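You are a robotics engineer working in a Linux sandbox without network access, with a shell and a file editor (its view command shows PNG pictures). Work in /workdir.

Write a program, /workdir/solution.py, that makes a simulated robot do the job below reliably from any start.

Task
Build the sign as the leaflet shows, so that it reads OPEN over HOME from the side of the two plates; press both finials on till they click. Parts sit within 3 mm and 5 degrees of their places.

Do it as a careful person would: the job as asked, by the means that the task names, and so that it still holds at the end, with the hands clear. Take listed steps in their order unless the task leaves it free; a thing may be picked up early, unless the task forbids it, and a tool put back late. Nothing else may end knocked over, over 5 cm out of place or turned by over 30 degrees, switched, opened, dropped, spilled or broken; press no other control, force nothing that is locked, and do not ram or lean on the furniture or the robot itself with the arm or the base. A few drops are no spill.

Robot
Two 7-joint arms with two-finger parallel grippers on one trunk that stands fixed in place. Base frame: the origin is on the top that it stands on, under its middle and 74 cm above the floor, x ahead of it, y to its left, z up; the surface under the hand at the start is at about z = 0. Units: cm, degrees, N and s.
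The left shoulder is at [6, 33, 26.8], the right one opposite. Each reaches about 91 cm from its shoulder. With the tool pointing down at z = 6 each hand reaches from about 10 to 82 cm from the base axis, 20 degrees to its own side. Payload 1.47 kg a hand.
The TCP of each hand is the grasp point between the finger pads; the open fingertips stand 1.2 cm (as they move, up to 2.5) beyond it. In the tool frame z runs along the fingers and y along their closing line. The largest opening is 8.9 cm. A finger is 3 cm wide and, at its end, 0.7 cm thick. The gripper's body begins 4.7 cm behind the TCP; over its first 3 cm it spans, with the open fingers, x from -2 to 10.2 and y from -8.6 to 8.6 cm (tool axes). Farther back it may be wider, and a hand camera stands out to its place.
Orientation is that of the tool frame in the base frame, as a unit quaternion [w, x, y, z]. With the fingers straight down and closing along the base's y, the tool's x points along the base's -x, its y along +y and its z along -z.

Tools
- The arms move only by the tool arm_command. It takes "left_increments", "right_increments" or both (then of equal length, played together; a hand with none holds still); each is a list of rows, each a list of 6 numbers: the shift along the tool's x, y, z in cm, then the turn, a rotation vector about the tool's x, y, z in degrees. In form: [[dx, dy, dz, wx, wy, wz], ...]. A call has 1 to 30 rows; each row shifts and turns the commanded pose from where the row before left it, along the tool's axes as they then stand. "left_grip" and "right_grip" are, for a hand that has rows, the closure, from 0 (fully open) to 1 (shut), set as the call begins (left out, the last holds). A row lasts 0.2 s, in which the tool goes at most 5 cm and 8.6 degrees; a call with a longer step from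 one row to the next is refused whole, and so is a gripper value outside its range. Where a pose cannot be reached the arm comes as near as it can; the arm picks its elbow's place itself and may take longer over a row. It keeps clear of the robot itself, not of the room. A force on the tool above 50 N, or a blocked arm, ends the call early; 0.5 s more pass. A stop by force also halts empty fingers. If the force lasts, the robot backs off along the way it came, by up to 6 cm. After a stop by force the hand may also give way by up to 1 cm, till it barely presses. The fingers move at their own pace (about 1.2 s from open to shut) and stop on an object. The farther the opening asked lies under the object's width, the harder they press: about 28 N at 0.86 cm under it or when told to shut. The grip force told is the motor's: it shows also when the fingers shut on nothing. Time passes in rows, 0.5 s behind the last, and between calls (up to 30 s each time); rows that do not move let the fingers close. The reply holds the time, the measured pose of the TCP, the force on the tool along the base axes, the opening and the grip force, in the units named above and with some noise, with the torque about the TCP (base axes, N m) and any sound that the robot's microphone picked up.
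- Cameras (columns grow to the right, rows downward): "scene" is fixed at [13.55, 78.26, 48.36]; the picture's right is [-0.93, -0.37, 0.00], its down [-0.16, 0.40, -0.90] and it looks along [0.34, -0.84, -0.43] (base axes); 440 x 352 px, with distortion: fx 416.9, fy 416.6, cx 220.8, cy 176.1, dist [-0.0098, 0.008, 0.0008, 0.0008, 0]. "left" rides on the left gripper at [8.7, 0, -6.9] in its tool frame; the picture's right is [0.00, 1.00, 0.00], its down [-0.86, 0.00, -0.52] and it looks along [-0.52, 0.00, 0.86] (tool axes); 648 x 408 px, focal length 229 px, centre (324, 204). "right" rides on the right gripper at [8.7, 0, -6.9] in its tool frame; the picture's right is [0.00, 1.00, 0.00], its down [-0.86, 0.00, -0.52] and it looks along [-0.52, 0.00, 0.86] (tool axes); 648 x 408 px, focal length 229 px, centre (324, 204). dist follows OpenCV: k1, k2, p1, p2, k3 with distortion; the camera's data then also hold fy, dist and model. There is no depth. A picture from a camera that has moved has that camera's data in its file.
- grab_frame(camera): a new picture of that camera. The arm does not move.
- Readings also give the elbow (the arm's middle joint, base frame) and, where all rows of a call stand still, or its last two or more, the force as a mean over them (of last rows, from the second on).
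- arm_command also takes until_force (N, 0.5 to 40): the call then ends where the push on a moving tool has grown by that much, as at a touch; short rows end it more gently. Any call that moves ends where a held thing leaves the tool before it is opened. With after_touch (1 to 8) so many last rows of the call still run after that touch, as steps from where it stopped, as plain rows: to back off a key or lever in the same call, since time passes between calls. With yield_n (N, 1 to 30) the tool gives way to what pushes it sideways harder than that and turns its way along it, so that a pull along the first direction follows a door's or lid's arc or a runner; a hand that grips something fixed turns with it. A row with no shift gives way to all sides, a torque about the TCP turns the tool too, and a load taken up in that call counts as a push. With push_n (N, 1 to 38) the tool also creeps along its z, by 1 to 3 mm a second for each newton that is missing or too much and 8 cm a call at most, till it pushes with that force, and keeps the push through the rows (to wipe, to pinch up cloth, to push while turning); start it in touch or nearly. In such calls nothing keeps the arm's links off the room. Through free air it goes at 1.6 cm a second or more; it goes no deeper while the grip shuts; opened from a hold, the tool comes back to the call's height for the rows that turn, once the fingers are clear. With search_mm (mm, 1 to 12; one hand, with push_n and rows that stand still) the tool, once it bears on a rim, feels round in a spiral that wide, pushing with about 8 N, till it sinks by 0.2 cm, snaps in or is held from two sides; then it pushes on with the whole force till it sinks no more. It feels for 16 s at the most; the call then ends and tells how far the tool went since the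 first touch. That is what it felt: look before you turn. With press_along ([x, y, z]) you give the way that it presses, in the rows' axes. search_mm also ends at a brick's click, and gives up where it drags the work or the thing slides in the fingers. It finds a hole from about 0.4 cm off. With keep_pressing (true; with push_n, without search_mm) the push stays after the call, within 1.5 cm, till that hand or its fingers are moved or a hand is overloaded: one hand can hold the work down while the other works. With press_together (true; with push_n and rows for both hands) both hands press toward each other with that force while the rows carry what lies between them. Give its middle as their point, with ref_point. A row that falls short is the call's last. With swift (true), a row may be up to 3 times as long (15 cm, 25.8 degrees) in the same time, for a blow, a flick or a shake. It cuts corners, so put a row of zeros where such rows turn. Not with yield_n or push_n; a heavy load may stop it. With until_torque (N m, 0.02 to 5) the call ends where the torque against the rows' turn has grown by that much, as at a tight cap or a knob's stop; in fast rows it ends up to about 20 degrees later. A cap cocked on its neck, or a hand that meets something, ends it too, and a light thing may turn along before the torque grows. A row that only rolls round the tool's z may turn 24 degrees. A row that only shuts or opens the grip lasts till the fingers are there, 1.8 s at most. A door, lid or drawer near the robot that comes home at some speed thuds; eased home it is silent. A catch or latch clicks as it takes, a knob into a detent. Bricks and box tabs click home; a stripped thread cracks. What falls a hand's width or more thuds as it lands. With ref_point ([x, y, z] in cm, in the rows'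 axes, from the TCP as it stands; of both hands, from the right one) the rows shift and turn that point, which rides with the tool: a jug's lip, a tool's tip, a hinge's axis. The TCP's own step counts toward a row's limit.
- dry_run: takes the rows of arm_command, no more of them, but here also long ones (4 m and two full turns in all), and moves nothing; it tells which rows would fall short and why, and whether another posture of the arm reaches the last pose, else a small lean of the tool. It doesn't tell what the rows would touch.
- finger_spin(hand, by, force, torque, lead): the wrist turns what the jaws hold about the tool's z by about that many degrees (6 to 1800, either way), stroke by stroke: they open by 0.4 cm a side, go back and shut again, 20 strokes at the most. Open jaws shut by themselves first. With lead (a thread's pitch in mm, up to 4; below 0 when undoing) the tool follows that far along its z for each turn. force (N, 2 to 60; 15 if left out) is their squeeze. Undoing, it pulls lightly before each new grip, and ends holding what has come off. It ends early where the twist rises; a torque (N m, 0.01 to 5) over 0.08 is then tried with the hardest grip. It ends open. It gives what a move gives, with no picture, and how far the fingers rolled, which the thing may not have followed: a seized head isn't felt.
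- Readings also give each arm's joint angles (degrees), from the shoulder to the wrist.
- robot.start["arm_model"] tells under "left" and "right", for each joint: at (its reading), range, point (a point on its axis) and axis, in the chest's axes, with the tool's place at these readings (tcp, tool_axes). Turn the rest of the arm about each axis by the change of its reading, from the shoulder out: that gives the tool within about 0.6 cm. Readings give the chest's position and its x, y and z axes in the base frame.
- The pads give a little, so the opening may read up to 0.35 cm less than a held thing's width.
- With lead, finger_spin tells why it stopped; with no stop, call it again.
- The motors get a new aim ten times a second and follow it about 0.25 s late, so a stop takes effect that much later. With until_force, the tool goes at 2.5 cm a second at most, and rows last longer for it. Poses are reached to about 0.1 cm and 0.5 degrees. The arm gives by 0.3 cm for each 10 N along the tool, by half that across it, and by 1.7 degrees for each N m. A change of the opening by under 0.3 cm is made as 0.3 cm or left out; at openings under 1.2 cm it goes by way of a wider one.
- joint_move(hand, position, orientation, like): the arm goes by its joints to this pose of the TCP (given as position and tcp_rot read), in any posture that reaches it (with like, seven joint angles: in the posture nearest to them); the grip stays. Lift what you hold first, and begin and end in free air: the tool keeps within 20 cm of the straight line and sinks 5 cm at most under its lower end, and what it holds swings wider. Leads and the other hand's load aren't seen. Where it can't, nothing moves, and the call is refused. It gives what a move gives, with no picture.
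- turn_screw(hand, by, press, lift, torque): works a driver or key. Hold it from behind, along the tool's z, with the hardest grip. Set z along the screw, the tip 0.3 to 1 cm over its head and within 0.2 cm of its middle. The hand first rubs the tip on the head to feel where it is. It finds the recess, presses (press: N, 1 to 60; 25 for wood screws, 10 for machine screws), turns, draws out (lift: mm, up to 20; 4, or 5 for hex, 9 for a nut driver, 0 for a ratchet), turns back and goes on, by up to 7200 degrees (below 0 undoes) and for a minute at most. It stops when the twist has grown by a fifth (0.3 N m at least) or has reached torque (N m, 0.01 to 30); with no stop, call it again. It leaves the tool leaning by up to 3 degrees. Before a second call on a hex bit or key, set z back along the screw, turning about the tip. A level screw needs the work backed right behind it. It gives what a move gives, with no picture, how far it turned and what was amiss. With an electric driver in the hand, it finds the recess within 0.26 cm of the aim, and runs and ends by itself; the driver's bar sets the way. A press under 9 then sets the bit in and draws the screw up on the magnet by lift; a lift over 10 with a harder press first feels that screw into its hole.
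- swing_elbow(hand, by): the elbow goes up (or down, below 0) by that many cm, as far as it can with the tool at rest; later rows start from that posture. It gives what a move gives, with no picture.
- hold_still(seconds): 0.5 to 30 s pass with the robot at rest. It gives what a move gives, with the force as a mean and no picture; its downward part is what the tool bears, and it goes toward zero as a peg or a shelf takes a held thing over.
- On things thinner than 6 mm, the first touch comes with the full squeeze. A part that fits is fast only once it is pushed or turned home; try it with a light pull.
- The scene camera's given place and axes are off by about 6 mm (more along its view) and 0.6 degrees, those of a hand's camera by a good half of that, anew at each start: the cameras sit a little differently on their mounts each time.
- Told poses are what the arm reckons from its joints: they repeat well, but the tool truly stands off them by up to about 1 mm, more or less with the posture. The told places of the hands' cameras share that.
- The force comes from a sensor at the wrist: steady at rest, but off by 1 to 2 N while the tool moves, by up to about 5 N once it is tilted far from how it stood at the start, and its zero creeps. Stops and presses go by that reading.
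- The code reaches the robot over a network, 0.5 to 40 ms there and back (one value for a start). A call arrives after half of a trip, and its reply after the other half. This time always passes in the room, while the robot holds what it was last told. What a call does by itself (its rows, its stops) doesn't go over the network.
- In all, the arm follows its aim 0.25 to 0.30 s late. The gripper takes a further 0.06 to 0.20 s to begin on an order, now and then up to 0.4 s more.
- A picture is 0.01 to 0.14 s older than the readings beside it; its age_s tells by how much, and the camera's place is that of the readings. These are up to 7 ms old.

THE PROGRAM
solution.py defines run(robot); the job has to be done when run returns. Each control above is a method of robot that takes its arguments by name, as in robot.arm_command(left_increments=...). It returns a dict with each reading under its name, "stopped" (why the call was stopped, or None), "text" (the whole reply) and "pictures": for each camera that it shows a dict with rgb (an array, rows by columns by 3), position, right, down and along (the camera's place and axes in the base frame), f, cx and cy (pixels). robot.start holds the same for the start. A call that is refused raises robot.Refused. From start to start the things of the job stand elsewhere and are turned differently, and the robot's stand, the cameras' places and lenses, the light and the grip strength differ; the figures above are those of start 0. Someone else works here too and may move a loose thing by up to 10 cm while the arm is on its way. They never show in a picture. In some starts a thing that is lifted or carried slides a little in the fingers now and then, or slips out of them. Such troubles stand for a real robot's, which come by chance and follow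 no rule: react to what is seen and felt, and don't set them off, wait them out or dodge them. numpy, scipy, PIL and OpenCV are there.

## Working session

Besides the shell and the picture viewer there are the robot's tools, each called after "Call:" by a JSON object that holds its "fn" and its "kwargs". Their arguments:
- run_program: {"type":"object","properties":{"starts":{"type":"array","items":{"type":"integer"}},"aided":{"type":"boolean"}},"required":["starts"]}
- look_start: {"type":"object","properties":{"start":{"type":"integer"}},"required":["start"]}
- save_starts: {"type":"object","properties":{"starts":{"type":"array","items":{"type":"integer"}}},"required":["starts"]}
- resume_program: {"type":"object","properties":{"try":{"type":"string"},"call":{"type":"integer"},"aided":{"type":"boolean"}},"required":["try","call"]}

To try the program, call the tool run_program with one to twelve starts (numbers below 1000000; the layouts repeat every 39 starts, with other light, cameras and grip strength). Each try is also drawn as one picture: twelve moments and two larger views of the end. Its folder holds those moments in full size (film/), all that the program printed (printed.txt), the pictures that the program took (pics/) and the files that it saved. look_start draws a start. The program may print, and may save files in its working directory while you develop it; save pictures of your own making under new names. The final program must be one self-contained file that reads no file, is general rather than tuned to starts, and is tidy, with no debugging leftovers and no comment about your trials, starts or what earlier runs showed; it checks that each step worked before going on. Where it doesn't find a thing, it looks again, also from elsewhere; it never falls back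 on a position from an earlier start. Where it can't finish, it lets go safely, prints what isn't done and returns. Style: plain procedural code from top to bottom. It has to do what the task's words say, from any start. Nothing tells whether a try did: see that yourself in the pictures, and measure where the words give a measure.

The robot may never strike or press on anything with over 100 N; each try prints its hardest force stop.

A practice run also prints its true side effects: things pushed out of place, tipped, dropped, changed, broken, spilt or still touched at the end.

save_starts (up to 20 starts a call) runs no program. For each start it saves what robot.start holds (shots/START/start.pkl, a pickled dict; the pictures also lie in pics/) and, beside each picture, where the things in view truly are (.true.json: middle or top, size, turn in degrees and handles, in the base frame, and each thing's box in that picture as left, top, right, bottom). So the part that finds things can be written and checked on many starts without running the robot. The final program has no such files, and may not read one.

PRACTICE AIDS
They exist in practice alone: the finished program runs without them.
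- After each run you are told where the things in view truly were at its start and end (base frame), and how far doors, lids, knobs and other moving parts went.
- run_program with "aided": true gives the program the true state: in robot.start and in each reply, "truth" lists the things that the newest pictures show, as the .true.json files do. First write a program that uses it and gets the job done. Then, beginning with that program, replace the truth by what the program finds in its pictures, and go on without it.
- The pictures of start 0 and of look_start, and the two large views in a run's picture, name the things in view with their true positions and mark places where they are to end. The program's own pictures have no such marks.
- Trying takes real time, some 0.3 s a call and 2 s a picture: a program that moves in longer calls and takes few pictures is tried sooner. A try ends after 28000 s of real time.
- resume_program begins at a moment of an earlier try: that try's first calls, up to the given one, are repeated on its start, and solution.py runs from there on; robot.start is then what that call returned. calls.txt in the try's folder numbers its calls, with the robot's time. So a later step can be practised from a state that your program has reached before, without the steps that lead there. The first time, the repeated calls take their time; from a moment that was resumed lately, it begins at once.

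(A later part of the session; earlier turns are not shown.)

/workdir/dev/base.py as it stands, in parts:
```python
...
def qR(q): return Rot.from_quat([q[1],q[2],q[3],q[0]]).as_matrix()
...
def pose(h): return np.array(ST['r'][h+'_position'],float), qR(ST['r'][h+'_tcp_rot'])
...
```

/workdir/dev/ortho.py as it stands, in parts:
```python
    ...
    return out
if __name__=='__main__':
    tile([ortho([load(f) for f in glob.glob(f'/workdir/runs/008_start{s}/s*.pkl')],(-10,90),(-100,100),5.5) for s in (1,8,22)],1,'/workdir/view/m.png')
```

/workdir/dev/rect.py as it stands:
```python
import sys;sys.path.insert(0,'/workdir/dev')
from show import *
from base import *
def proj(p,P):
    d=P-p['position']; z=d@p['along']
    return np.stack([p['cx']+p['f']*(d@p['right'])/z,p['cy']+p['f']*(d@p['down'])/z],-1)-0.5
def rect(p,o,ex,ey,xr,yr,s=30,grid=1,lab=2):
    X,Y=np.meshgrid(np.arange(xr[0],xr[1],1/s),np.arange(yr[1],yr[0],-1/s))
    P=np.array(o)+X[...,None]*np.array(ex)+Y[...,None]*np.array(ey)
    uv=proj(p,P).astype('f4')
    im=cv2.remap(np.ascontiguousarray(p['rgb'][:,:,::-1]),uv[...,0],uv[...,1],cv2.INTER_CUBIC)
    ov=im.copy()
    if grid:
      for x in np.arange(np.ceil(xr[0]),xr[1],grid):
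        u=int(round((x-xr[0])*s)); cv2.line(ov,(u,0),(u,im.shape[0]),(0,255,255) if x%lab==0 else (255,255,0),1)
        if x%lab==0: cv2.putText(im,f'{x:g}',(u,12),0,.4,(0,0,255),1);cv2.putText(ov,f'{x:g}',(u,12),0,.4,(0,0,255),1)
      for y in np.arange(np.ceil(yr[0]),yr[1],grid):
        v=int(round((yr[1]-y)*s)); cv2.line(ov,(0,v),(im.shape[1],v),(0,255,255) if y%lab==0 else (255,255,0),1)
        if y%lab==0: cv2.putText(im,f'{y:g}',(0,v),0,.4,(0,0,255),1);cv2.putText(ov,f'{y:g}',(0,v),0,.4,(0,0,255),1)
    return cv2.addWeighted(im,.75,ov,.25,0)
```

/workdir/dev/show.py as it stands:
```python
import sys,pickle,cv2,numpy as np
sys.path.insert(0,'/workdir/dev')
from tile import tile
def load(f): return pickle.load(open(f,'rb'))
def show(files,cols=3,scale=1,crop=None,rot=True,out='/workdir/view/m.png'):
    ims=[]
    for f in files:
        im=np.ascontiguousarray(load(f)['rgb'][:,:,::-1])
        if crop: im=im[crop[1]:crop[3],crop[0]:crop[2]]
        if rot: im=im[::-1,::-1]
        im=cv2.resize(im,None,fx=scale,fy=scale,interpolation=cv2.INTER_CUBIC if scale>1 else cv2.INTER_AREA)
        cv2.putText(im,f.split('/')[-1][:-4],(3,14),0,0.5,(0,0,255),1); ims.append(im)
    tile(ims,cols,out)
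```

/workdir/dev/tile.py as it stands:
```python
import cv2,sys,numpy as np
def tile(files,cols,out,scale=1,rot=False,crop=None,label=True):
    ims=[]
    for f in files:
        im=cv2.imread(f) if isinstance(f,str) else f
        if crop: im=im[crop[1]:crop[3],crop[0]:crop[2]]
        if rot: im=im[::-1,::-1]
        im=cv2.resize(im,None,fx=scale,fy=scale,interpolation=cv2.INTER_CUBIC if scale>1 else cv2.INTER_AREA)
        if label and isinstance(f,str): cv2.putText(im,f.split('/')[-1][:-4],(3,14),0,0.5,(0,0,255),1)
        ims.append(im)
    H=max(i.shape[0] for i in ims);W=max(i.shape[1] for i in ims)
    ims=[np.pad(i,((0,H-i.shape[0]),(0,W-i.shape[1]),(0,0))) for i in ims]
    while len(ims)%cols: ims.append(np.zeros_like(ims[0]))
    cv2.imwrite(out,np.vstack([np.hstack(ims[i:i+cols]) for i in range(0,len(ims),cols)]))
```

View /workdir/view/m.png

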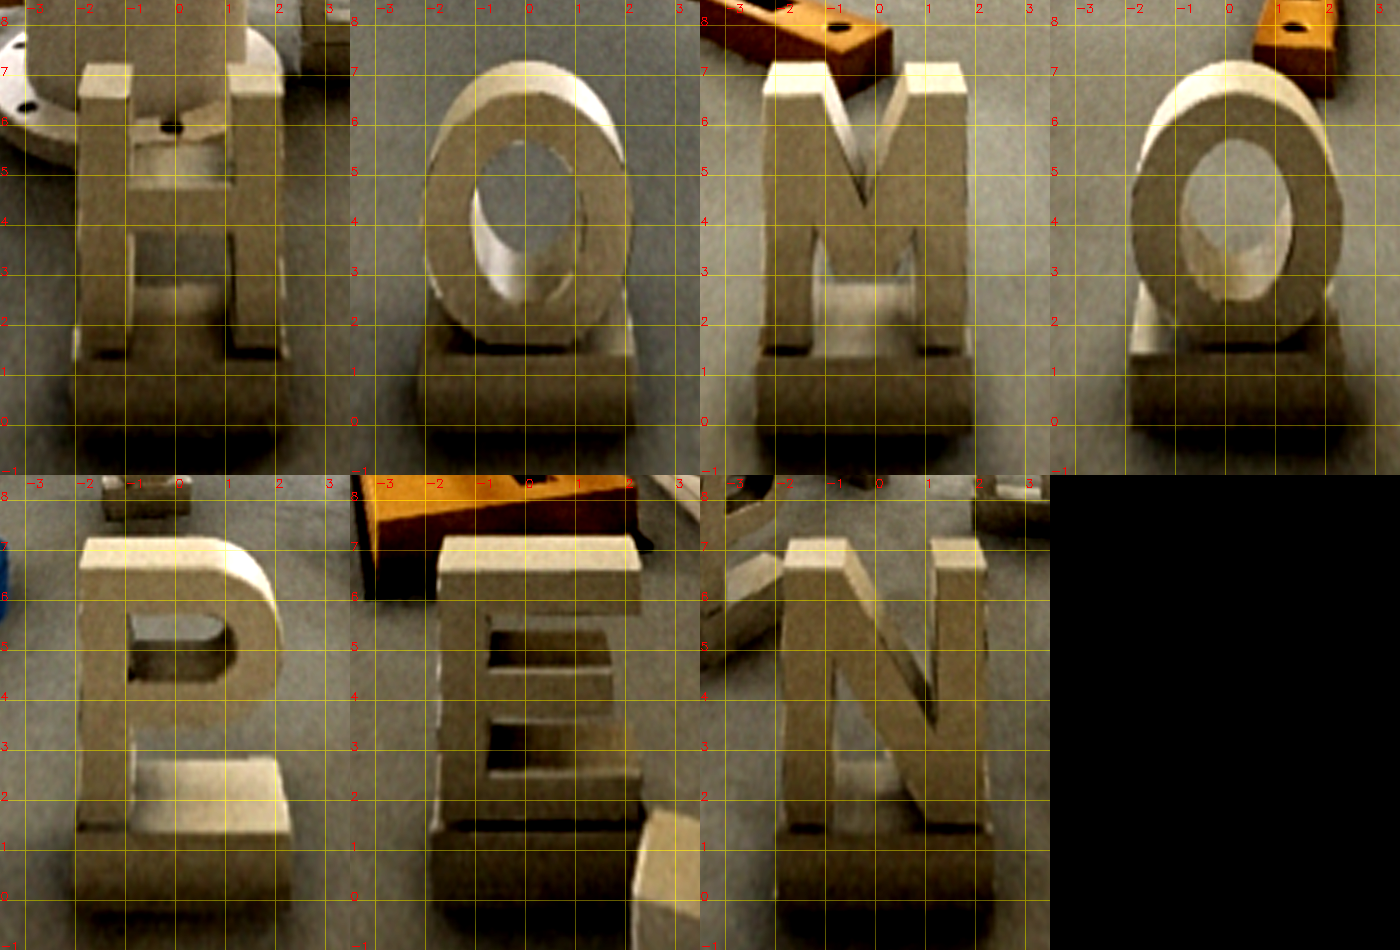

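View /workdir/view/n.png

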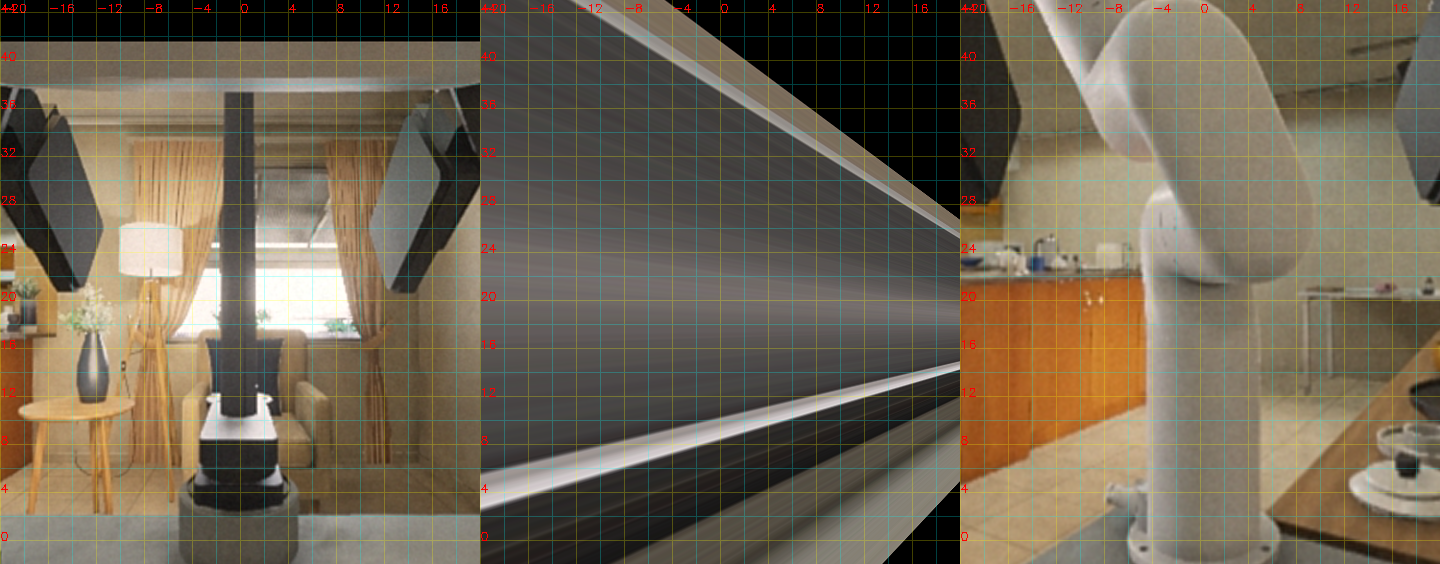

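```bash
cd /workdir; mkdir -p src; cat > src/a_head.py <<'E'
"""Builds the OPEN HOME sign in the order of its leaflet.

The hand cameras find the parts by matching solid models to the edges in the
pictures. Each part is then gripped, looked at in the hand, felt into its place
and checked there. Lengths are in cm, angles in degrees, poses are 4 x 4 matrices.
"""
from functools import lru_cache

import cv2
import numpy as np
from scipy.spatial.transform import Rotation

HANDS = ("left", "right")
state = {}


# ---------------------------------------------------------------- poses

def shift(x=0.0, y=0.0, z=0.0):
    T = np.eye(4)
    T[:3, 3] = x, y, z
    return T


def turn(x=0.0, y=0.0, z=0.0):
    T = np.eye(4)
    T[:3, :3] = Rotation.from_rotvec([x, y, z], degrees=True).as_matrix()
    return T


def inv(T):
    return np.linalg.inv(T)


def apply(T, points):
    return np.asarray(points, float) @ T[:3, :3].T + T[:3, 3]


def rotvec(T):
    return Rotation.from_matrix(T[:3, :3]).as_rotvec(degrees=True)


def length(v):
    return np.linalg.norm(v, axis=-1)


def unit(v):
    return v / (length(v)[..., None] + 1e-12)


def heading(v):
    return np.degrees(np.arctan2(v[1], v[0]))


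def moved(T, by):
    """The pose T shifted by a vector in base axes."""
    return shift(*by) @ T


def twist(step):
    return shift(*step[:3]) @ turn(*step[3:])


DOWN = turn(y=180)
UP = np.array([0.0, 0.0, 1.0])

E
cat > src/b_models.py <<'E'

# ---------------------------------------------------------------- the kit
# A part's frame lies in the middle of its underside: x to the reader's right,
# y away from the reader, z up.

SIZE = {"plinth": (35.0, 11.2, 3.0), "rail": (33.6, 3.4, 2.2), "post": (1.8, 1.8, 13.0),
        "finial": (2.7, 2.7, 3.4), "day": (12.0, 1.6, 3.6), "time": (7.0, 1.6, 3.6),
        "leaflet": (42.0, 19.3, 26.5), **dict.fromkeys("HOMEPN", (4.4, 1.8, 6.9))}
COLOUR = {"plinth": "wood", "rail": "wood", "post": "blue", "finial": "blue",
          "day": "red", "time": "green", **dict.fromkeys("HOMEPN", "white")}
LETTER_X = (-9.3, -3.1, 3.1, 9.3)
POST_X = (-15.0, 15.0)
ROW_Y, PLATE_Y = 1.6, -3.6
PLATE_X = {"day": -4.4, "time": 7.0}
PLAY = 0.12
FOOT, GLYPH_THICKNESS = 1.6, 1.4
SHOULDER, PIN_RADIUS = 9.5, 0.5
BALL_RADIUS, COLLAR_RADIUS, COLLAR_HEIGHT, BORE_RADIUS = 1.35, 1.15, 1.0, 0.52
BALL = np.array([0.0, 0.0, 2.05])


def arc(x, y, a, b, start=0, end=345):
    t = np.radians(np.arange(start, end + 1, 15))
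    return list(zip(x + a * np.cos(t), y + b * np.sin(t)))


def oblong(x, y, width, depth):
    a, b = width / 2, depth / 2
    return [(x - a, y - b), (x + a, y - b), (x + a, y + b), (x - a, y + b)]


# Outlines run anticlockwise, holes clockwise.
GLYPHS = {
    "H": [[(-2.05, 1.6), (-1, 1.6), (-1, 4.05), (1, 4.05), (1, 1.6), (2.05, 1.6), (2.05, 6.9),
           (1, 6.9), (1, 4.95), (-1, 4.95), (-1, 6.9), (-2.05, 6.9)]],
    "O": [arc(0, 4.22, 2.1, 2.68), arc(0, 4.25, 1.08, 1.65)[::-1]],
    "M": [[(-2.05, 1.6), (-1.1, 1.6), (-1.1, 4.5), (-0.5, 3.1), (0.5, 3.1), (1.1, 4.5), (1.1, 1.6),
           (2.05, 1.6), (2.05, 6.9), (0.85, 6.9), (0, 4.55), (-0.85, 6.9), (-2.05, 6.9)]],
    "E": [[(-2.05, 1.6), (2.05, 1.6), (2.05, 2.7), (-1, 2.7), (-1, 3.85), (1.5, 3.85), (1.5, 4.8),
           (-1, 4.8), (-1, 5.9), (2.05, 5.9), (2.05, 6.9), (-2.05, 6.9)]],
    "P": [[(-2.05, 1.6), (-1, 1.6), (-1, 3.75), *arc(0.5, 5.325, 1.575, 1.575, -90, 90), (-2.05, 6.9)],
          [(-1, 4.65), *arc(0.45, 5.325, 0.675, 0.675, -90, 90), (-1, 6)][::-1]],
    "N": [[(-2.05, 1.6), (-1, 1.6), (-1, 5), (0.8, 1.6), (2.05, 1.6), (2.05, 6.9), (1, 6.9), (1, 3.6),
           (-0.8, 6.9), (-2.05, 6.9)]],
}


def edge(a, b, normal_a, normal_b, step):
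    """Samples of an edge, as rows of point, direction and the normals of its two faces."""
    a, b = np.array(a, float), np.array(b, float)
    n = max(1, int(round(length(b - a) / step)))
    points = a + np.outer((np.arange(n) + 0.5) / n, b - a)
    return np.stack(np.broadcast_arrays(points, unit(b - a), normal_a, normal_b), 1)


def prism(loop, low, high, step):
    """Edges of an outline in x and y that is drawn out along z."""
    corners = np.c_[np.array(loop, float), np.zeros(len(loop))]
    ahead = np.roll(corners, -1, 0)
    normals = np.cross(unit(ahead - corners), UP)
    rows = []
    for a, b, normal, before in zip(corners, ahead, normals, np.roll(normals, 1, 0)):
        rows.append(edge(a + low * UP, b + low * UP, normal, -UP, step))
        rows.append(edge(a + high * UP, b + high * UP, normal, UP, step))
        if normal @ before < 0.9 and np.cross(before, normal)[2] > 0:
            rows.append(edge(a + low * UP, a + high * UP, normal, before, step))
    return np.concatenate(rows)


def rim(loop, z, step, facing=UP):
    """Edges round an opening in a level face."""
    return np.concatenate([edge((*a, z), (*b, z), facing, facing, step)
                           for a, b in zip(loop, loop[1:] + loop[:1])])


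@lru_cache(None)
def edges_of(kind):
    width, depth, height = SIZE[kind]
    if kind in GLYPHS:
        glyph = np.concatenate([prism(loop, -GLYPH_THICKNESS / 2, GLYPH_THICKNESS / 2, 0.45)
                                for loop in GLYPHS[kind]]) @ turn(x=90)[:3, :3].T
        return np.concatenate([glyph[glyph[:, 0, 2] > FOOT + 0.05],
                               prism(oblong(0, 0, width, depth), 0, FOOT, 0.45)])
    if kind == "plinth":
        slots = [oblong(x, ROW_Y, 4.4 + PLAY, 1.8 + PLAY) for x in LETTER_X]
        slots += [oblong(x, ROW_Y, 1.8 + PLAY, 1.8 + PLAY) for x in POST_X]
        slots += [oblong(x, PLATE_Y, SIZE[k][0] + PLAY, 1.6 + PLAY) for k, x in PLATE_X.items()]
        return np.concatenate([rim(oblong(0, 0, width, depth), height, 1.0)]
                              + [rim(slot, height, 0.4) for slot in slots])
    if kind == "rail":
        slots = [oblong(x, 0, 4.4 + PLAY, 1.8 + PLAY) for x in LETTER_X]
        slots += [arc(x, 0, 0.57, 0.57) for x in POST_X]
        return np.concatenate([prism(oblong(0, 0, width, depth), 0, height, 0.8)]
                              + [rim(slot, height, 0.4) for slot in slots])
    if kind == "post":
        return prism(oblong(0, 0, width, depth), 0, SHOULDER, 0.35)
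    if kind == "finial":
        return np.concatenate([prism(arc(0, 0, COLLAR_RADIUS, COLLAR_RADIUS), 0, COLLAR_HEIGHT, 1.0),
                               rim(arc(0, 0, BORE_RADIUS, BORE_RADIUS)[::2], 0, 1.0, -UP)])
    return prism(oblong(0, 0, width, depth), 0, height, 0.4)


@lru_cache(None)
def glyph_mask(kind):
    """The letter's face in 0.5 mm cells, a little shrunk."""
    mask = np.zeros((160, 120), np.uint8)
    cv2.fillPoly(mask, [np.int32(np.round(np.array(loop) * 20 + (60, 10))) for loop in GLYPHS[kind]], 1)
    return cv2.erode(mask, np.ones((3, 3), np.uint8)) > 0


def inside(kind, p):
    """Which points lie within the part, for parts that can hide their own edges."""
    x, y, z = p[..., 0], p[..., 1], p[..., 2]
    if kind in GLYPHS:
        face = glyph_mask(kind)[np.clip(z * 20 + 10.5, 0, 159).astype(int),
                                np.clip(x * 20 + 60.5, 0, 119).astype(int)]
        return ((face & (abs(y) < GLYPH_THICKNESS / 2 - 0.03))
                | ((abs(x) < 2.17) & (abs(y) < 0.87) & (z > 0.03) & (z < FOOT - 0.03)))
    if kind == "finial":
        return ((length(p - BALL) < BALL_RADIUS - 0.03)
                | ((np.hypot(x, y) < COLLAR_RADIUS - 0.04) & (z > 0.03) & (z < COLLAR_HEIGHT - 0.03)))
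    return (abs(x) < 0.87) & (abs(y) < 0.87) & (z > 0.03) & (z < SHOULDER - 0.03)


def ball_outline(centre, radius, eye, count):
    sight = unit(eye - centre)
    side = unit(np.cross(sight, (0.13, 0.29, 0.95)))
    t = np.linspace(0, 2 * np.pi, count, endpoint=False)[:, None]
    out = np.cos(t) * side + np.sin(t) * np.cross(sight, side)
    lean = radius / length(eye - centre)
    return centre + radius * (out * np.sqrt(max(0, 1 - lean ** 2)) + lean * sight), np.cross(sight, out)


def shaft_outline(radius, low, high, eye, count):
    side = unit(np.cross(eye, UP)) * radius
    axis = np.outer(np.linspace(low, high, count), UP)
    return np.concatenate([axis + side, axis - side]), np.tile(UP, (2 * count, 1))


def outline(kind, eye):
    """Points and directions of the edges that are seen from eye, in the part's frame."""
    rows = edges_of(kind)
    sight = unit(eye - rows[:, 0])
    rows = rows[np.einsum("nij,nj->ni", rows[:, 2:], sight).max(1) > 0.02]
    pieces = [(rows[:, 0], rows[:, 1])]
    if kind == "finial":
        pieces += [ball_outline(BALL, BALL_RADIUS, eye, 36), shaft_outline(COLLAR_RADIUS, 0.1, 0.9, eye, 5)]
    if kind == "post":
        tip = SIZE["post"][2] - PIN_RADIUS
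        points, directions = ball_outline(tip * UP, PIN_RADIUS, eye, 12)
        pieces += [shaft_outline(PIN_RADIUS, SHOULDER + 0.2, tip, eye, 10),
                   (points[points[:, 2] > tip], directions[points[:, 2] > tip])]
    points, directions = (np.concatenate(column) for column in zip(*pieces))
    if kind in GLYPHS or kind in ("finial", "post"):
        rays = points[:, None] + unit(eye - points)[:, None] * np.geomspace(0.15, 6, 18)[:, None]
        seen = ~inside(kind, rays).any(1)
        points, directions = points[seen], directions[seen]
    return points, directions

E
python3 - <<'E'
import pickle,numpy as np,sys
sys.path.insert(0,'/workdir/dev')
from base import *
A=[]
for s in range(39):
    d=pickle.load(open(f'/workdir/shots/{s}/start.pkl','rb'))
    for h in('left','right'):
        p=d['pictures'][h];R=qR(d[h+'_tcp_rot'])
        A.append(np.r_[R.T@(p['position']-d[h+'_position']),R.T@p['along'],R.T@p['right'],p['f'],p['cx'],p['cy']])
A=np.array(A);np.set_printoptions(precision=4,suppress=True);print(A.mean(0),A.std(0))
print([pickle.load(open(f'/workdir/shots/{s}/start.pkl','rb'))['arm_model']['left']['range'][3] for s in (0,5,22)])
E
python3 -c "
import sys;sys.path.insert(0,'dev')
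from rect import *
ims=[]
for s in (7,9,15):
    p=load(f'shots/{s}/start.pkl')['pictures']['scene']; ims.append(rect(p,[0,0,0],[1,0,0],[0,0,1],(-20,20),(-2,45),12,2,4))
tile(ims,3,'view/n.png')"
```

```text
[  8.663    0.0038  -6.8547  -0.517    0.0001   0.856    0.0001   1.
  -0.     228.6    324.     204.    ] [0.0639 0.0702 0.0193 0.0007 0.001  0.0004 0.0011 0.     0.0011 0.
 0.     0.    ]
[[-3.0, 181.0], [-3.0, 181.0], [-3.0, 181.0]]
```

View /workdir/view/n.png

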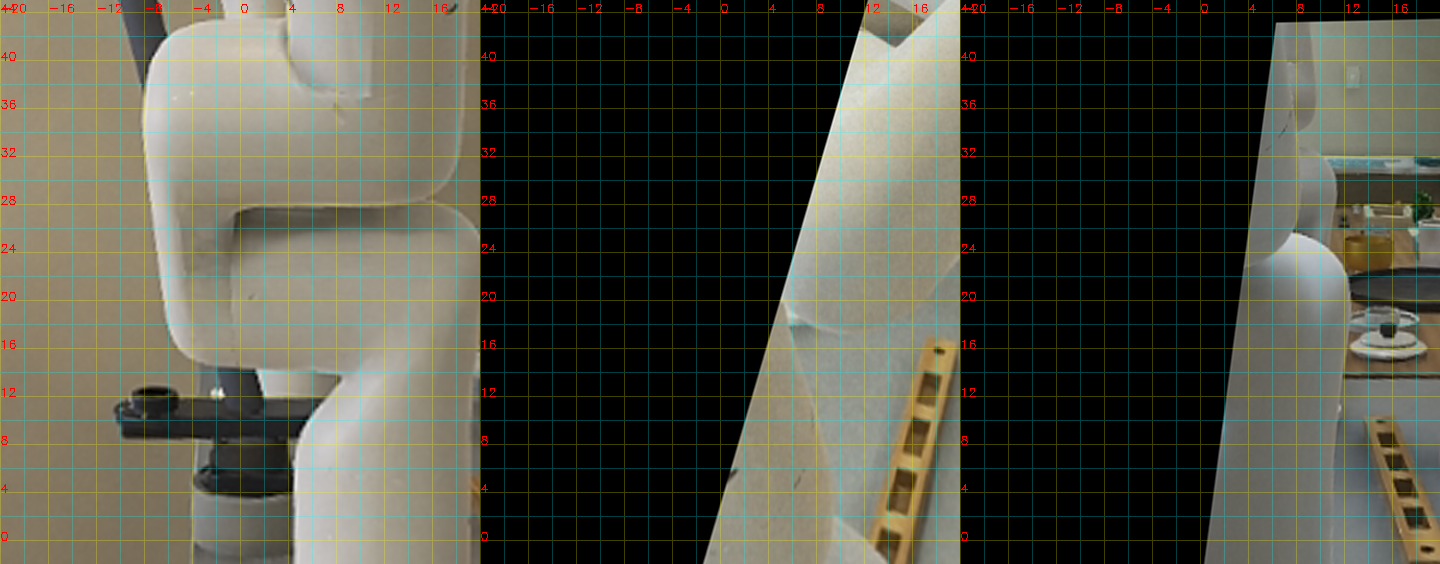

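```bash
cd /workdir; python3 - <<'E'
import sys,glob;sys.path.insert(0,'dev')
from rect import *
np.set_printoptions(precision=3,suppress=True,linewidth=200)
for pat in ('runs/009_start8/[cl]*.pkl','runs/008_start8/s[0-5].pkl','runs/006_start0/p*.pkl'):
    A=[]
    for f in sorted(glob.glob(pat)):
        p=load(f);t,R=p['tool']; A.append(np.r_[R.T@(p['position']-t),R.T@p['along'],p['age_s']])
    A=np.array(A);print(A.mean(0),A.std(0))
print(A[:6])
E
```

```text
[ 8.726  0.018 -6.858 -0.517 -0.     0.856  0.033] [0.051 0.047 0.022 0.001 0.001 0.001 0.009]
[ 8.693 -0.036 -6.848 -0.517 -0.001  0.856  0.032] [0.033 0.06  0.017 0.001 0.001 0.    0.007]
[ 8.634 -0.074 -6.883 -0.517  0.001  0.856  0.037] [0.048 0.015 0.009 0.001 0.001 0.    0.01 ]
[[ 8.606 -0.086 -6.895 -0.519  0.002  0.855  0.049]
 [ 8.61  -0.046 -6.881 -0.518 -0.     0.855  0.046]
 [ 8.601 -0.101 -6.886 -0.518  0.002  0.856  0.026]
 [ 8.624 -0.061 -6.885 -0.517  0.001  0.856  0.034]
 [ 8.594 -0.058 -6.892 -0.518  0.001  0.856  0.017]
 [ 8.625 -0.071 -6.886 -0.516  0.002  0.856  0.031]]
```

```bash
cd /workdir; python3 - <<'E'
import sys,glob;sys.path.insert(0,'dev')
from rect import *
np.set_printoptions(precision=3,suppress=True,linewidth=200)
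m=np.array([8.663,0,-6.855])
for f in sorted(glob.glob('runs/009_start8/cal*.pkl'))+sorted(glob.glob('runs/008_start8/s[0-5].pkl'))+sorted(glob.glob('runs/007_start0/own*.pkl')):
    p=load(f);t,R=p['tool']; Rc=np.c_[p['right'],p['down'],p['along']]
    M=np.array([[0,-.856,-.517],[1,0,0],[0,-.517,.856]])
    print(f[-12:],t, p['position']-t-R@m, Rot.from_matrix(Rc@M.T@R.T).as_rotvec(degrees=True))
E
```

```text
/cal-120.pkl [39.97 -0.02 16.  ] [0.086 0.037 0.004] [ 0.103 -0.041 -0.046]
8/cal-60.pkl [39.98  0.   15.97] [ 0.074  0.02  -0.017] [ 0.043 -0.163 -0.116]
8/cal120.pkl [40.01 -0.01 15.94] [0.048 0.026 0.018] [ 0.058 -0.084 -0.019]
8/cal180.pkl [39.96 -0.03 16.03] [ 0.114  0.024 -0.01 ] [ 0.068 -0.01   0.016]
t8/cal60.pkl [39.95 -0.02 15.97] [ 0.088 -0.002 -0.026] [ 0.048 -0.115  0.011]
tart8/s0.pkl [48.02 45.21 26.05] [ 0.066  0.014 -0.044] [ 0.105 -0.074  0.018]
tart8/s1.pkl [31.98 45.23 25.98] [0.065 0.014 0.001] [-0.018 -0.06  -0.038]
tart8/s2.pkl [48.   22.18 26.01] [ 0.109  0.032 -0.005] [ 0.01  -0.035 -0.022]
tart8/s3.pkl [50.04  0.26 25.99] [0.076 0.034 0.013] [-0.002  0.001  0.038]
tart8/s4.pkl [31.99 20.31 25.94] [ 0.071 -0.003 -0.002] [ 0.086 -0.017  0.021]
tart8/s5.pkl [24.95  0.25 26.01] [ 0.087 -0.011 -0.006] [ 0.09  -0.018 -0.057]
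0/own0.4.pkl [ 35.95 -23.98  17.04] [ 0.055 -0.083 -0.003] [0.028 0.055 0.103]
0/own0.6.pkl [ 35.95 -23.98  17.03] [ 0.055 -0.083 -0.003] [0.028 0.055 0.103]
0/own0.8.pkl [ 35.95 -23.98  17.03] [ 0.055 -0.083 -0.003] [0.028 0.055 0.103]
rt0/own0.pkl [ 35.95 -23.98  17.04] [ 0.055 -0.083 -0.003] [0.033 0.057 0.106]
rt0/own1.pkl [ 35.95 -23.98  17.02] [ 0.055 -0.083 -0.003] [0.026 0.057 0.106]
```

```bash
cd /workdir; cat > src/c_vision.py <<'E'

# ---------------------------------------------------------------- pictures

MOUNT = shift(8.663, 0, -6.855) @ turn(y=-31.13) @ turn(z=90)


def camera_of(view):
    return view["told"] @ state["camera_error"][view["hand"]]


def project(view, points):
    """Pixel places and depths of points."""
    camera = camera_of(view)
    p = (points - camera[:3, 3]) @ camera[:3, :3]
    return p[..., :2] / np.maximum(p[..., 2:], 0.1) * view["f"] + view["centre"], p[..., 2]


def sample(image, pixels, mode=cv2.INTER_LINEAR):
    pixels = np.float32(pixels)
    flat = pixels.reshape(-1, 2)
    padded = np.resize(flat, (-(-len(flat) // 512), 512, 2))
    values = cv2.remap(image, padded, None, mode).reshape(-1, *image.shape[2:])
    return values[:len(flat)].reshape(pixels.shape[:-1] + image.shape[2:])


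def make_view(hand, picture, gap):
    """A picture with its camera, its edge maps and a mask of what the gripper leaves free."""
    told = np.eye(4)
    told[:3, :3] = Rotation.from_matrix(np.c_[picture["right"], picture["down"], picture["along"]]).as_matrix()
    told[:3, 3] = picture["position"]
    view = {"hand": hand, "told": told, "tool": told @ inv(MOUNT), "gap": gap, "f": picture["f"],
            "centre": np.array([picture["cx"], picture["cy"]]) - 0.5, "rgb": picture["rgb"]}
    view["free"] = free_mask(view)
    view["smooth"] = cv2.GaussianBlur(np.float32(picture["rgb"]), (0, 0), 0.7)
    return view


def free_mask(view):
    mask = np.ones(view["rgb"].shape[:2], np.uint8)
    for points in gripper_hulls(view["gap"]):
        pixels, _ = project(view, apply(view["tool"], points))
        cv2.fillConvexPoly(mask, cv2.convexHull(np.int32(np.round(pixels))), 0)
    mask[[0, -1]] = mask[:, [0, -1]] = 0
    return cv2.erode(mask, np.ones((7, 7), np.uint8))


def in_sight(view, pixels, depth):
    return (sample(view["free"], pixels, cv2.INTER_NEAREST) > 0) & (depth > 3)


# ---------------------------------------------------------------- the gripper's shape

def fingertip(gap):
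    """How far the fingertips stand beyond the TCP at this opening."""
    return np.interp(gap, (0, 1.8, 3.6, 5.3, 7, 8.9), (2.45, 2.5, 2.43, 2.23, 1.85, 1.22))


def corners(xs, ys, zs):
    return np.array([(x, y, z) for x in xs for y in ys for z in zs], float)


def gripper_hulls(gap):
    """Convex pieces of the fingers, their links and the body, in tool axes."""
    g, tip = gap / 2, fingertip(gap)
    hulls = [np.r_[corners((-2.2, 2.2), (-5.2, 5.2), (-4.7,)), corners((-3, 3), (-5.3, 5.3), (-9,))]]
    for side in (1, -1):
        pad = np.r_[corners((-1.55, 1.55), (g, g + 0.7), (tip,)),
                    corners((-1.55, 1.55), (g, g + 1.4), (tip - 1, tip - 4))]
        link = np.r_[corners((-1.5, 1.5), (g + 0.3, g + 1.5), (tip - 3.7, tip - 5.3)),
                     corners((-1.5, 1.5), (1.2,), (-4.7,))]
        knuckle = np.r_[corners((-0.7, 0.7), (g + 1.4,), (tip - 4, tip - 5.5)),
                        corners((-0.7, 0.7), (g + 4.95,), (tip - 6.6, tip - 7.4)),
                        corners((-0.7, 0.7), (4.5,), (-7.5,))]
        hulls += [piece * (1, side, 1) for piece in (pad, link, knuckle)]
    return hulls


# ---------------------------------------------------------------- fitting models to edges

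def find_edges(view, points, directions, reach, masked=True):
    """For model edge points: the distance to the picture's edge, how that changes as the
    point moves, and a weight. Points that aren't in sight are left out."""
    pixels, depth = project(view, points)
    along = project(view, points + 0.02 * directions)[0] - pixels
    seen = length(along) * depth > 0.004 * view["f"]
    if masked:
        seen &= in_sight(view, pixels, depth)
    points, pixels, along = points[seen], pixels[seen], unit(along[seen])
    if not len(points):
        return points, np.zeros(0), points, np.zeros(0)
    normal = along[:, ::-1] * (1, -1)
    offsets = np.arange(-reach - 1, reach + 1.01, 0.5)
    line = pixels[:, None] + offsets[:, None] * normal[:, None]
    profile = sum(sample(view["smooth"], line + k * along[:, None]) for k in (-1, 0, 1)) / 3
    slope = length(profile[:, 2:] - profile[:, :-2]) / (profile[:, 1:-1].mean(2) + 25)
    middle, before, after, offsets = slope[:, 1:-1], slope[:, :-2], slope[:, 2:], offsets[2:-2]
    strength = middle / (middle + 0.04) * ((middle >= before) & (middle > after))
    best = np.arange(len(points)), (strength * np.exp(-(offsets / reach) ** 2)).argmax(1)
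    bend = np.minimum(before[best] - 2 * middle[best] + after[best], -1e-9)
    distance = offsets[best[1]] + np.clip(0.25 * (before[best] - after[best]) / bend, -0.25, 0.25)
    rate = np.stack([((project(view, points + 0.01 * axis)[0] - pixels) * normal).sum(1) * 100
                     for axis in np.eye(3)], 1)
    return points, distance, rate, strength[best] ** 2


def model_edges(view, kind, pose, reach):
    points, directions = outline(kind, apply(inv(pose), camera_of(view)[:3, 3]))
    return find_edges(view, apply(pose, points), directions @ pose[:3, :3].T, reach)


def rates_for(frame, points, rate):
    """How the pixel distances change with a shift and a turn about the frame's own axes."""
    rate = rate @ frame[:3, :3]
    return np.c_[rate, np.radians(np.cross(apply(inv(frame), points), rate))]


def solve(rates, distance, weight, reach, spread, so_far):
    """One robust least-squares step; spread tells how far each unknown may go from its start."""
    prior = 1 / np.maximum(spread, 1e-4) ** 2
    step = np.zeros(len(prior))
    for scale in (reach / 2, reach / 4):
        w = weight / (1 + ((distance - rates @ step) / max(scale, 0.5)) ** 2)
        step = np.linalg.solve(rates.T * w @ rates + np.diag(prior), rates.T @ (w * distance) - prior * so_far)
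    return step


def refine(kind, pose, views, spread, frame=None, reaches=(4, 3, 2, 2, 1.5)):
    """Moves a model onto the edges of the views. It may shift and turn about the axes of
    frame (level axes at the part, if left out) by about as much as spread says."""
    frame = shift(*pose[:3, 3]) if frame is None else frame
    local, total = inv(frame) @ pose, np.zeros(6)
    for reach in reaches:
        found = [model_edges(view, kind, frame @ twist(total) @ local, reach) for view in views]
        points, distance, rate, weight = (np.concatenate(column) for column in zip(*found))
        total += solve(rates_for(moved(frame, frame[:3, :3] @ total[:3]), points, rate),
                       distance, weight, reach, spread, total)
    return frame @ twist(total) @ local

E
cat > dev/lib.py <<'E'
import glob,pickle,sys,json,time
sys.path.insert(0,'/workdir/dev')
for f in sorted(glob.glob('/workdir/src/*.py')): exec(compile(open(f).read(),f,'exec'),globals())
from tile import tile
np.set_printoptions(precision=3,suppress=True,linewidth=200)
def load(f): return pickle.load(open(f,'rb'))
def reset(): state['camera_error']={h:np.eye(4) for h in HANDS}
reset()
def pview(f,hand):
    p=load(f); return make_view(hand,p,p['read'][hand+'_finger_gap'] if 'read' in p else 8.88)
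def draw(view,items,scale=2,crop=None,mask=False,half=60):
    im=cv2.resize(np.ascontiguousarray(view['rgb'][:,:,::-1]),None,fx=scale,fy=scale,interpolation=cv2.INTER_CUBIC)
    if mask: im[cv2.resize(view['free'],None,fx=scale,fy=scale,interpolation=0)==0,2]=120
    for kind,T in items:
        P,D=outline(kind,apply(inv(T),camera_of(view)[:3,3])); px,d=project(view,apply(T,P))
        for u in px[(d>3)&(abs(px).max(1)<2000)]: cv2.circle(im,tuple(np.int32(np.round((u+.5)*scale-.5))),0 if scale<3 else 1,(0,0,255) if kind!='day' else (0,255,255),-1)
    if crop is not None:
        c=np.int32(project(view,np.array(crop))[0]*scale); im=np.pad(im,((600,600),(600,600),(0,0))); c=np.clip(c,0,[648*scale,408*scale])+600; h=half*scale
        im=im[c[1]-h:c[1]+h,c[0]-h:c[0]+h]
    return im
E
cat > dev/geo.py <<'E'
from lib import *
from scipy.optimize import least_squares
def bundle(views,items,hand,rounds=(8,6,4,3,2,2,1.5,1.5)):
    tot=np.zeros(6+6*len(items)); T0=[T for k,T in items]
    sp=np.r_[.5,.5,.5,1,1,1,np.tile([3,3,.0,0,0,5],len(items))]
    for reach in rounds:
        A=[];D=[];W=[]
        for v in views:
            for i,(k,T) in enumerate(items):
                P,d,r,w=model_edges(v,k,T,reach); a=np.zeros((len(d),len(tot)))
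                a[:,:6]=-rates_for(camera_of(v),P,r); a[:,6+6*i:12+6*i]=rates_for(shift(*T[:3,3]),P,r); A.append(a);D.append(d);W.append(w)
        A,D,W=map(np.concatenate,(A,D,W)); tot+=solve(A,D,W,reach,sp,tot)
        state['camera_error'][hand]=twist(tot[:6])
        items=[(k,shift(*(T0[i][:3,3]+tot[6+6*i:9+6*i]))@turn(*tot[9+6*i:12+6*i])@shift(*-T0[i][:3,3])@T0[i]) for i,(k,T) in enumerate(items)]
    print('cam',tot[:6],'med',np.median(abs(D)),[(k,T[:3,3],heading(T[:3,0])) for k,T in items])
    return items
def edge_report(views,kind,T,reach=3):
    E=edges_of(kind); out={}
    rows=[]
    for v in views:
        P,d,r,w=model_edges(v,kind,T,reach); rows.append((apply(inv(T),P),d,r@T[:3,:3],w))
    P,d,r,w=map(np.concatenate,zip(*rows))
    for p,dd,rr,ww in zip(P,d,r,w):
        j=np.argmin(length(E[:,0]-p)); ax=np.argmax(abs(E[j,1]))
        if abs(E[j,1,ax])<.9999 or ax==2 or abs(p[2]-SIZE[kind][2])>.01: continue
        key=('y',round(p[1],2)) if ax==0 else ('x',round(p[0],2),round(p[1]/5))
        out.setdefault(key,[]).append((rr[1-ax],rr[2],dd,ww))
    for k in sorted(out):
        a=np.array(out[k]); s=least_squares(lambda x:(a[:,0]*x[0]-a[:,2])*a[:,3]**.5,[0],loss='cauchy',f_scale=.5).x
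        print(k,'%.3f'%(k[1]+s[0]),len(a),end=' | ')
    print()
if __name__=='__main__':
    V=[pview(f,'left') for f in sorted(glob.glob('/workdir/runs/009_start8/cal*.pkl'))]
    it=bundle(V,[('plinth',shift(43.8,.2,0)@turn(z=-100)),('rail',shift(23.7,-1.2,0)@turn(z=-91))],'left')
    edge_report(V,*it[0]); edge_report(V,*it[1])
    tile([draw(v,it,1,mask=True) for v in V[:4]],2,'/workdir/view/m.png')
    V=[pview(f,'right') for f in sorted(glob.glob('/workdir/runs/006_start0/[pr][la]*.pkl'))+['/workdir/runs/007_start0/own0.pkl']]
    it=bundle(V,[('plinth',shift(38.2,-3.4,0)@turn(z=-90)),('rail',shift(16,-2.5,0)@turn(z=70))],'right')
    edge_report(V,*it[0]); edge_report(V,*it[1])
E
cd dev; time python3 geo.py | sed 's/np.float64//g'
```

```text
cam [-0.126 -0.038 -0.589 -0.475 -0.082 -0.021] med 0.587327852845192 [('plinth', array([43.918,  0.183,  0.   ]), (-100.32883674764948)), ('rail', array([23.806, -1.089, -0.   ]), (-91.34618588317426))]
('x', (-17.5), -1) -17.512 7 | ('x', (-17.5), 0) -17.503 15 | ('x', (-17.5), 1) -17.516 12 | ('x', (-15.96), 0) -15.948 18 | ('x', (-14.04), 0) -14.095 20 | ('x', (-11.56), 0) -11.529 20 | ('x', (-10.46), -1) -10.524 20 | ('x', (-7.04), 0) -7.110 25 | ('x', (-5.36), 0) -5.314 25 | ('x', (-0.84), 0) -0.888 25 | ('x', (0.84), 0) 0.894 25 | ('x', (1.66), -1) 1.516 20 | ('x', (3.44), -1) 3.501 20 | ('x', (5.36), 0) 5.327 25 | ('x', (7.04), 0) 7.096 25 | ('x', (10.56), -1) 10.544 20 | ('x', (11.56), 0) 11.559 25 | ('x', (14.04), 0) 14.113 20 | ('x', (15.96), 0) 15.937 17 | ('x', (17.5), -1) 17.532 8 | ('x', (17.5), 0) 17.551 14 | ('x', (17.5), 1) 17.536 6 | ('y', (-5.6)) -5.665 161 | ('y', (-4.46)) -4.407 240 | ('y', (-2.74)) -2.803 240 | ('y', (0.64)) 0.695 252 | ('y', (2.56)) 2.507 253 | ('y', (5.6)) 5.629 155 | 
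('x', (-16.8), 0) -16.792 12 | ('x', (-11.56), 0) -11.473 20 | ('x', (-7.04), 0) -7.162 17 | ('x', (-5.36), 0) -5.258 20 | ('x', (-0.84), 0) -0.923 25 | ('x', (0.84), 0) 0.949 20 | ('x', (5.36), 0) 5.278 19 | ('x', (7.04), 0) 7.178 20 | ('x', (11.56), 0) 11.503 15 | ('x', (16.8), 0) 16.776 12 | ('y', (-1.7)) -1.672 147 | ('y', (-0.96)) -0.899 167 | ('y', (0.96)) 0.867 182 | ('y', (1.7)) 1.716 168 | 
cam [-0.152 -0.    -0.277 -0.12  -0.206  0.387] med 0.3934691250324249 [('plinth', array([38.29, -3.5 , -0.  ]), (-89.83809941663456)), ('rail', array([16.136, -2.505, -0.   ]), (70.13302043334846))]
('x', (-17.5), -1) -17.447 14 | ('x', (-17.5), 0) -17.484 25 | ('x', (-17.5), 1) -17.497 15 | ('x', (-15.96), 0) -15.941 25 | ('x', (-14.04), 0) -14.064 25 | ('x', (-11.56), 0) -11.566 32 | ('x', (-10.46), -1) -10.540 23 | ('x', (-7.04), 0) -7.083 35 | ('x', (-5.36), 0) -5.361 35 | ('x', (-0.84), 0) -0.879 35 | ('x', (0.84), 0) 0.848 35 | ('x', (1.66), -1) 1.539 28 | ('x', (3.44), -1) 3.457 28 | ('x', (5.36), 0) 5.336 35 | ('x', (7.04), 0) 7.062 35 | ('x', (10.56), -1) 10.545 32 | ('x', (11.56), 0) 11.552 40 | ('x', (14.04), 0) 14.091 35 | ('x', (15.96), 0) 15.981 35 | ('x', (17.5), -1) 17.519 19 | ('x', (17.5), 0) 17.526 35 | ('x', (17.5), 1) 17.533 21 | ('y', (-5.6)) -5.609 207 | ('y', (-4.46)) -4.449 308 | ('y', (-2.74)) -2.765 339 | ('y', (0.64)) 0.665 376 | ('y', (2.56)) 2.545 376 | ('y', (5.6)) 5.594 201 | 
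('x', (-16.8), 0) -16.754 12 | ('x', (-11.56), 0) -11.534 15 | ('x', (-7.04), 0) -7.103 10 | ('x', (-5.36), 0) -5.318 10 | ('x', (-0.84), 0) -0.900 13 | ('x', (0.84), 0) 0.868 12 | ('x', (5.36), 0) 5.319 15 | ('x', (7.04), 0) 7.106 15 | ('x', (11.56), 0) 11.554 14 | ('x', (16.8), 0) 16.779 8 | ('y', (-1.7)) -1.644 104 | ('y', (-0.96)) -0.906 109 | ('y', (0.96)) 0.915 118 | ('y', (1.7)) 1.664 112 | 
real	0m2.316s
user	0m2.167s
sys	0m0.629s
```

View /workdir/view/m.png

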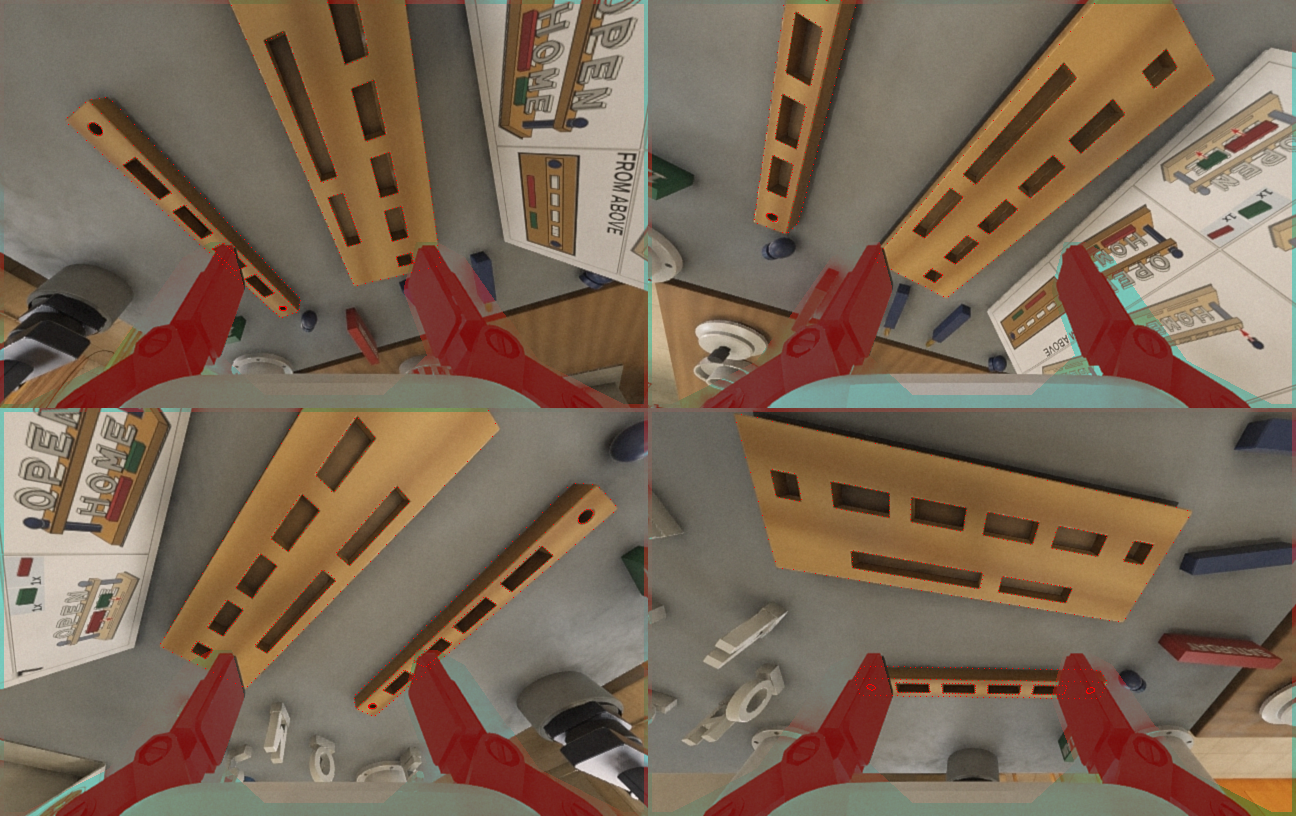

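```bash
cd /workdir; python3 - <<'E'
import sys,glob;sys.path.insert(0,'dev')
from rect import *
A=np.median([load(f)['rgb'] for f in glob.glob('runs/008_start8/s*.pkl') if int(f.split('/s')[-1][:-4])>5]+[load(f)['rgb'] for f in glob.glob('runs/009_start8/zz*.pkl')],0)
ims=[]
for im in (load('runs/006_start0/fin0.pkl')['rgb'],load('runs/007_start0/own0.8.pkl')['rgb']):
    im=(255*(im[220:408,20:330,::-1]/255)**.55).astype('u1'); im=cv2.resize(im,None,fx=5,fy=5,interpolation=cv2.INTER_CUBIC)
    for u in range(20,330,20): cv2.putText(im,str(u),((u-20)*5,12),0,.4,(0,0,255)); im[::6,(u-20)*5+2]=(0,255,255)
    for v in range(220,408,20): cv2.putText(im,str(v),(0,(v-220)*5),0,.4,(0,0,255)); im[(v-220)*5+2,::6]=(0,255,255)
    ims.append(im)
cv2.imwrite('view/m.png',np.vstack([ims[0],ims[1][:, :]])[:1700])
E
```

```text
(no output)
```

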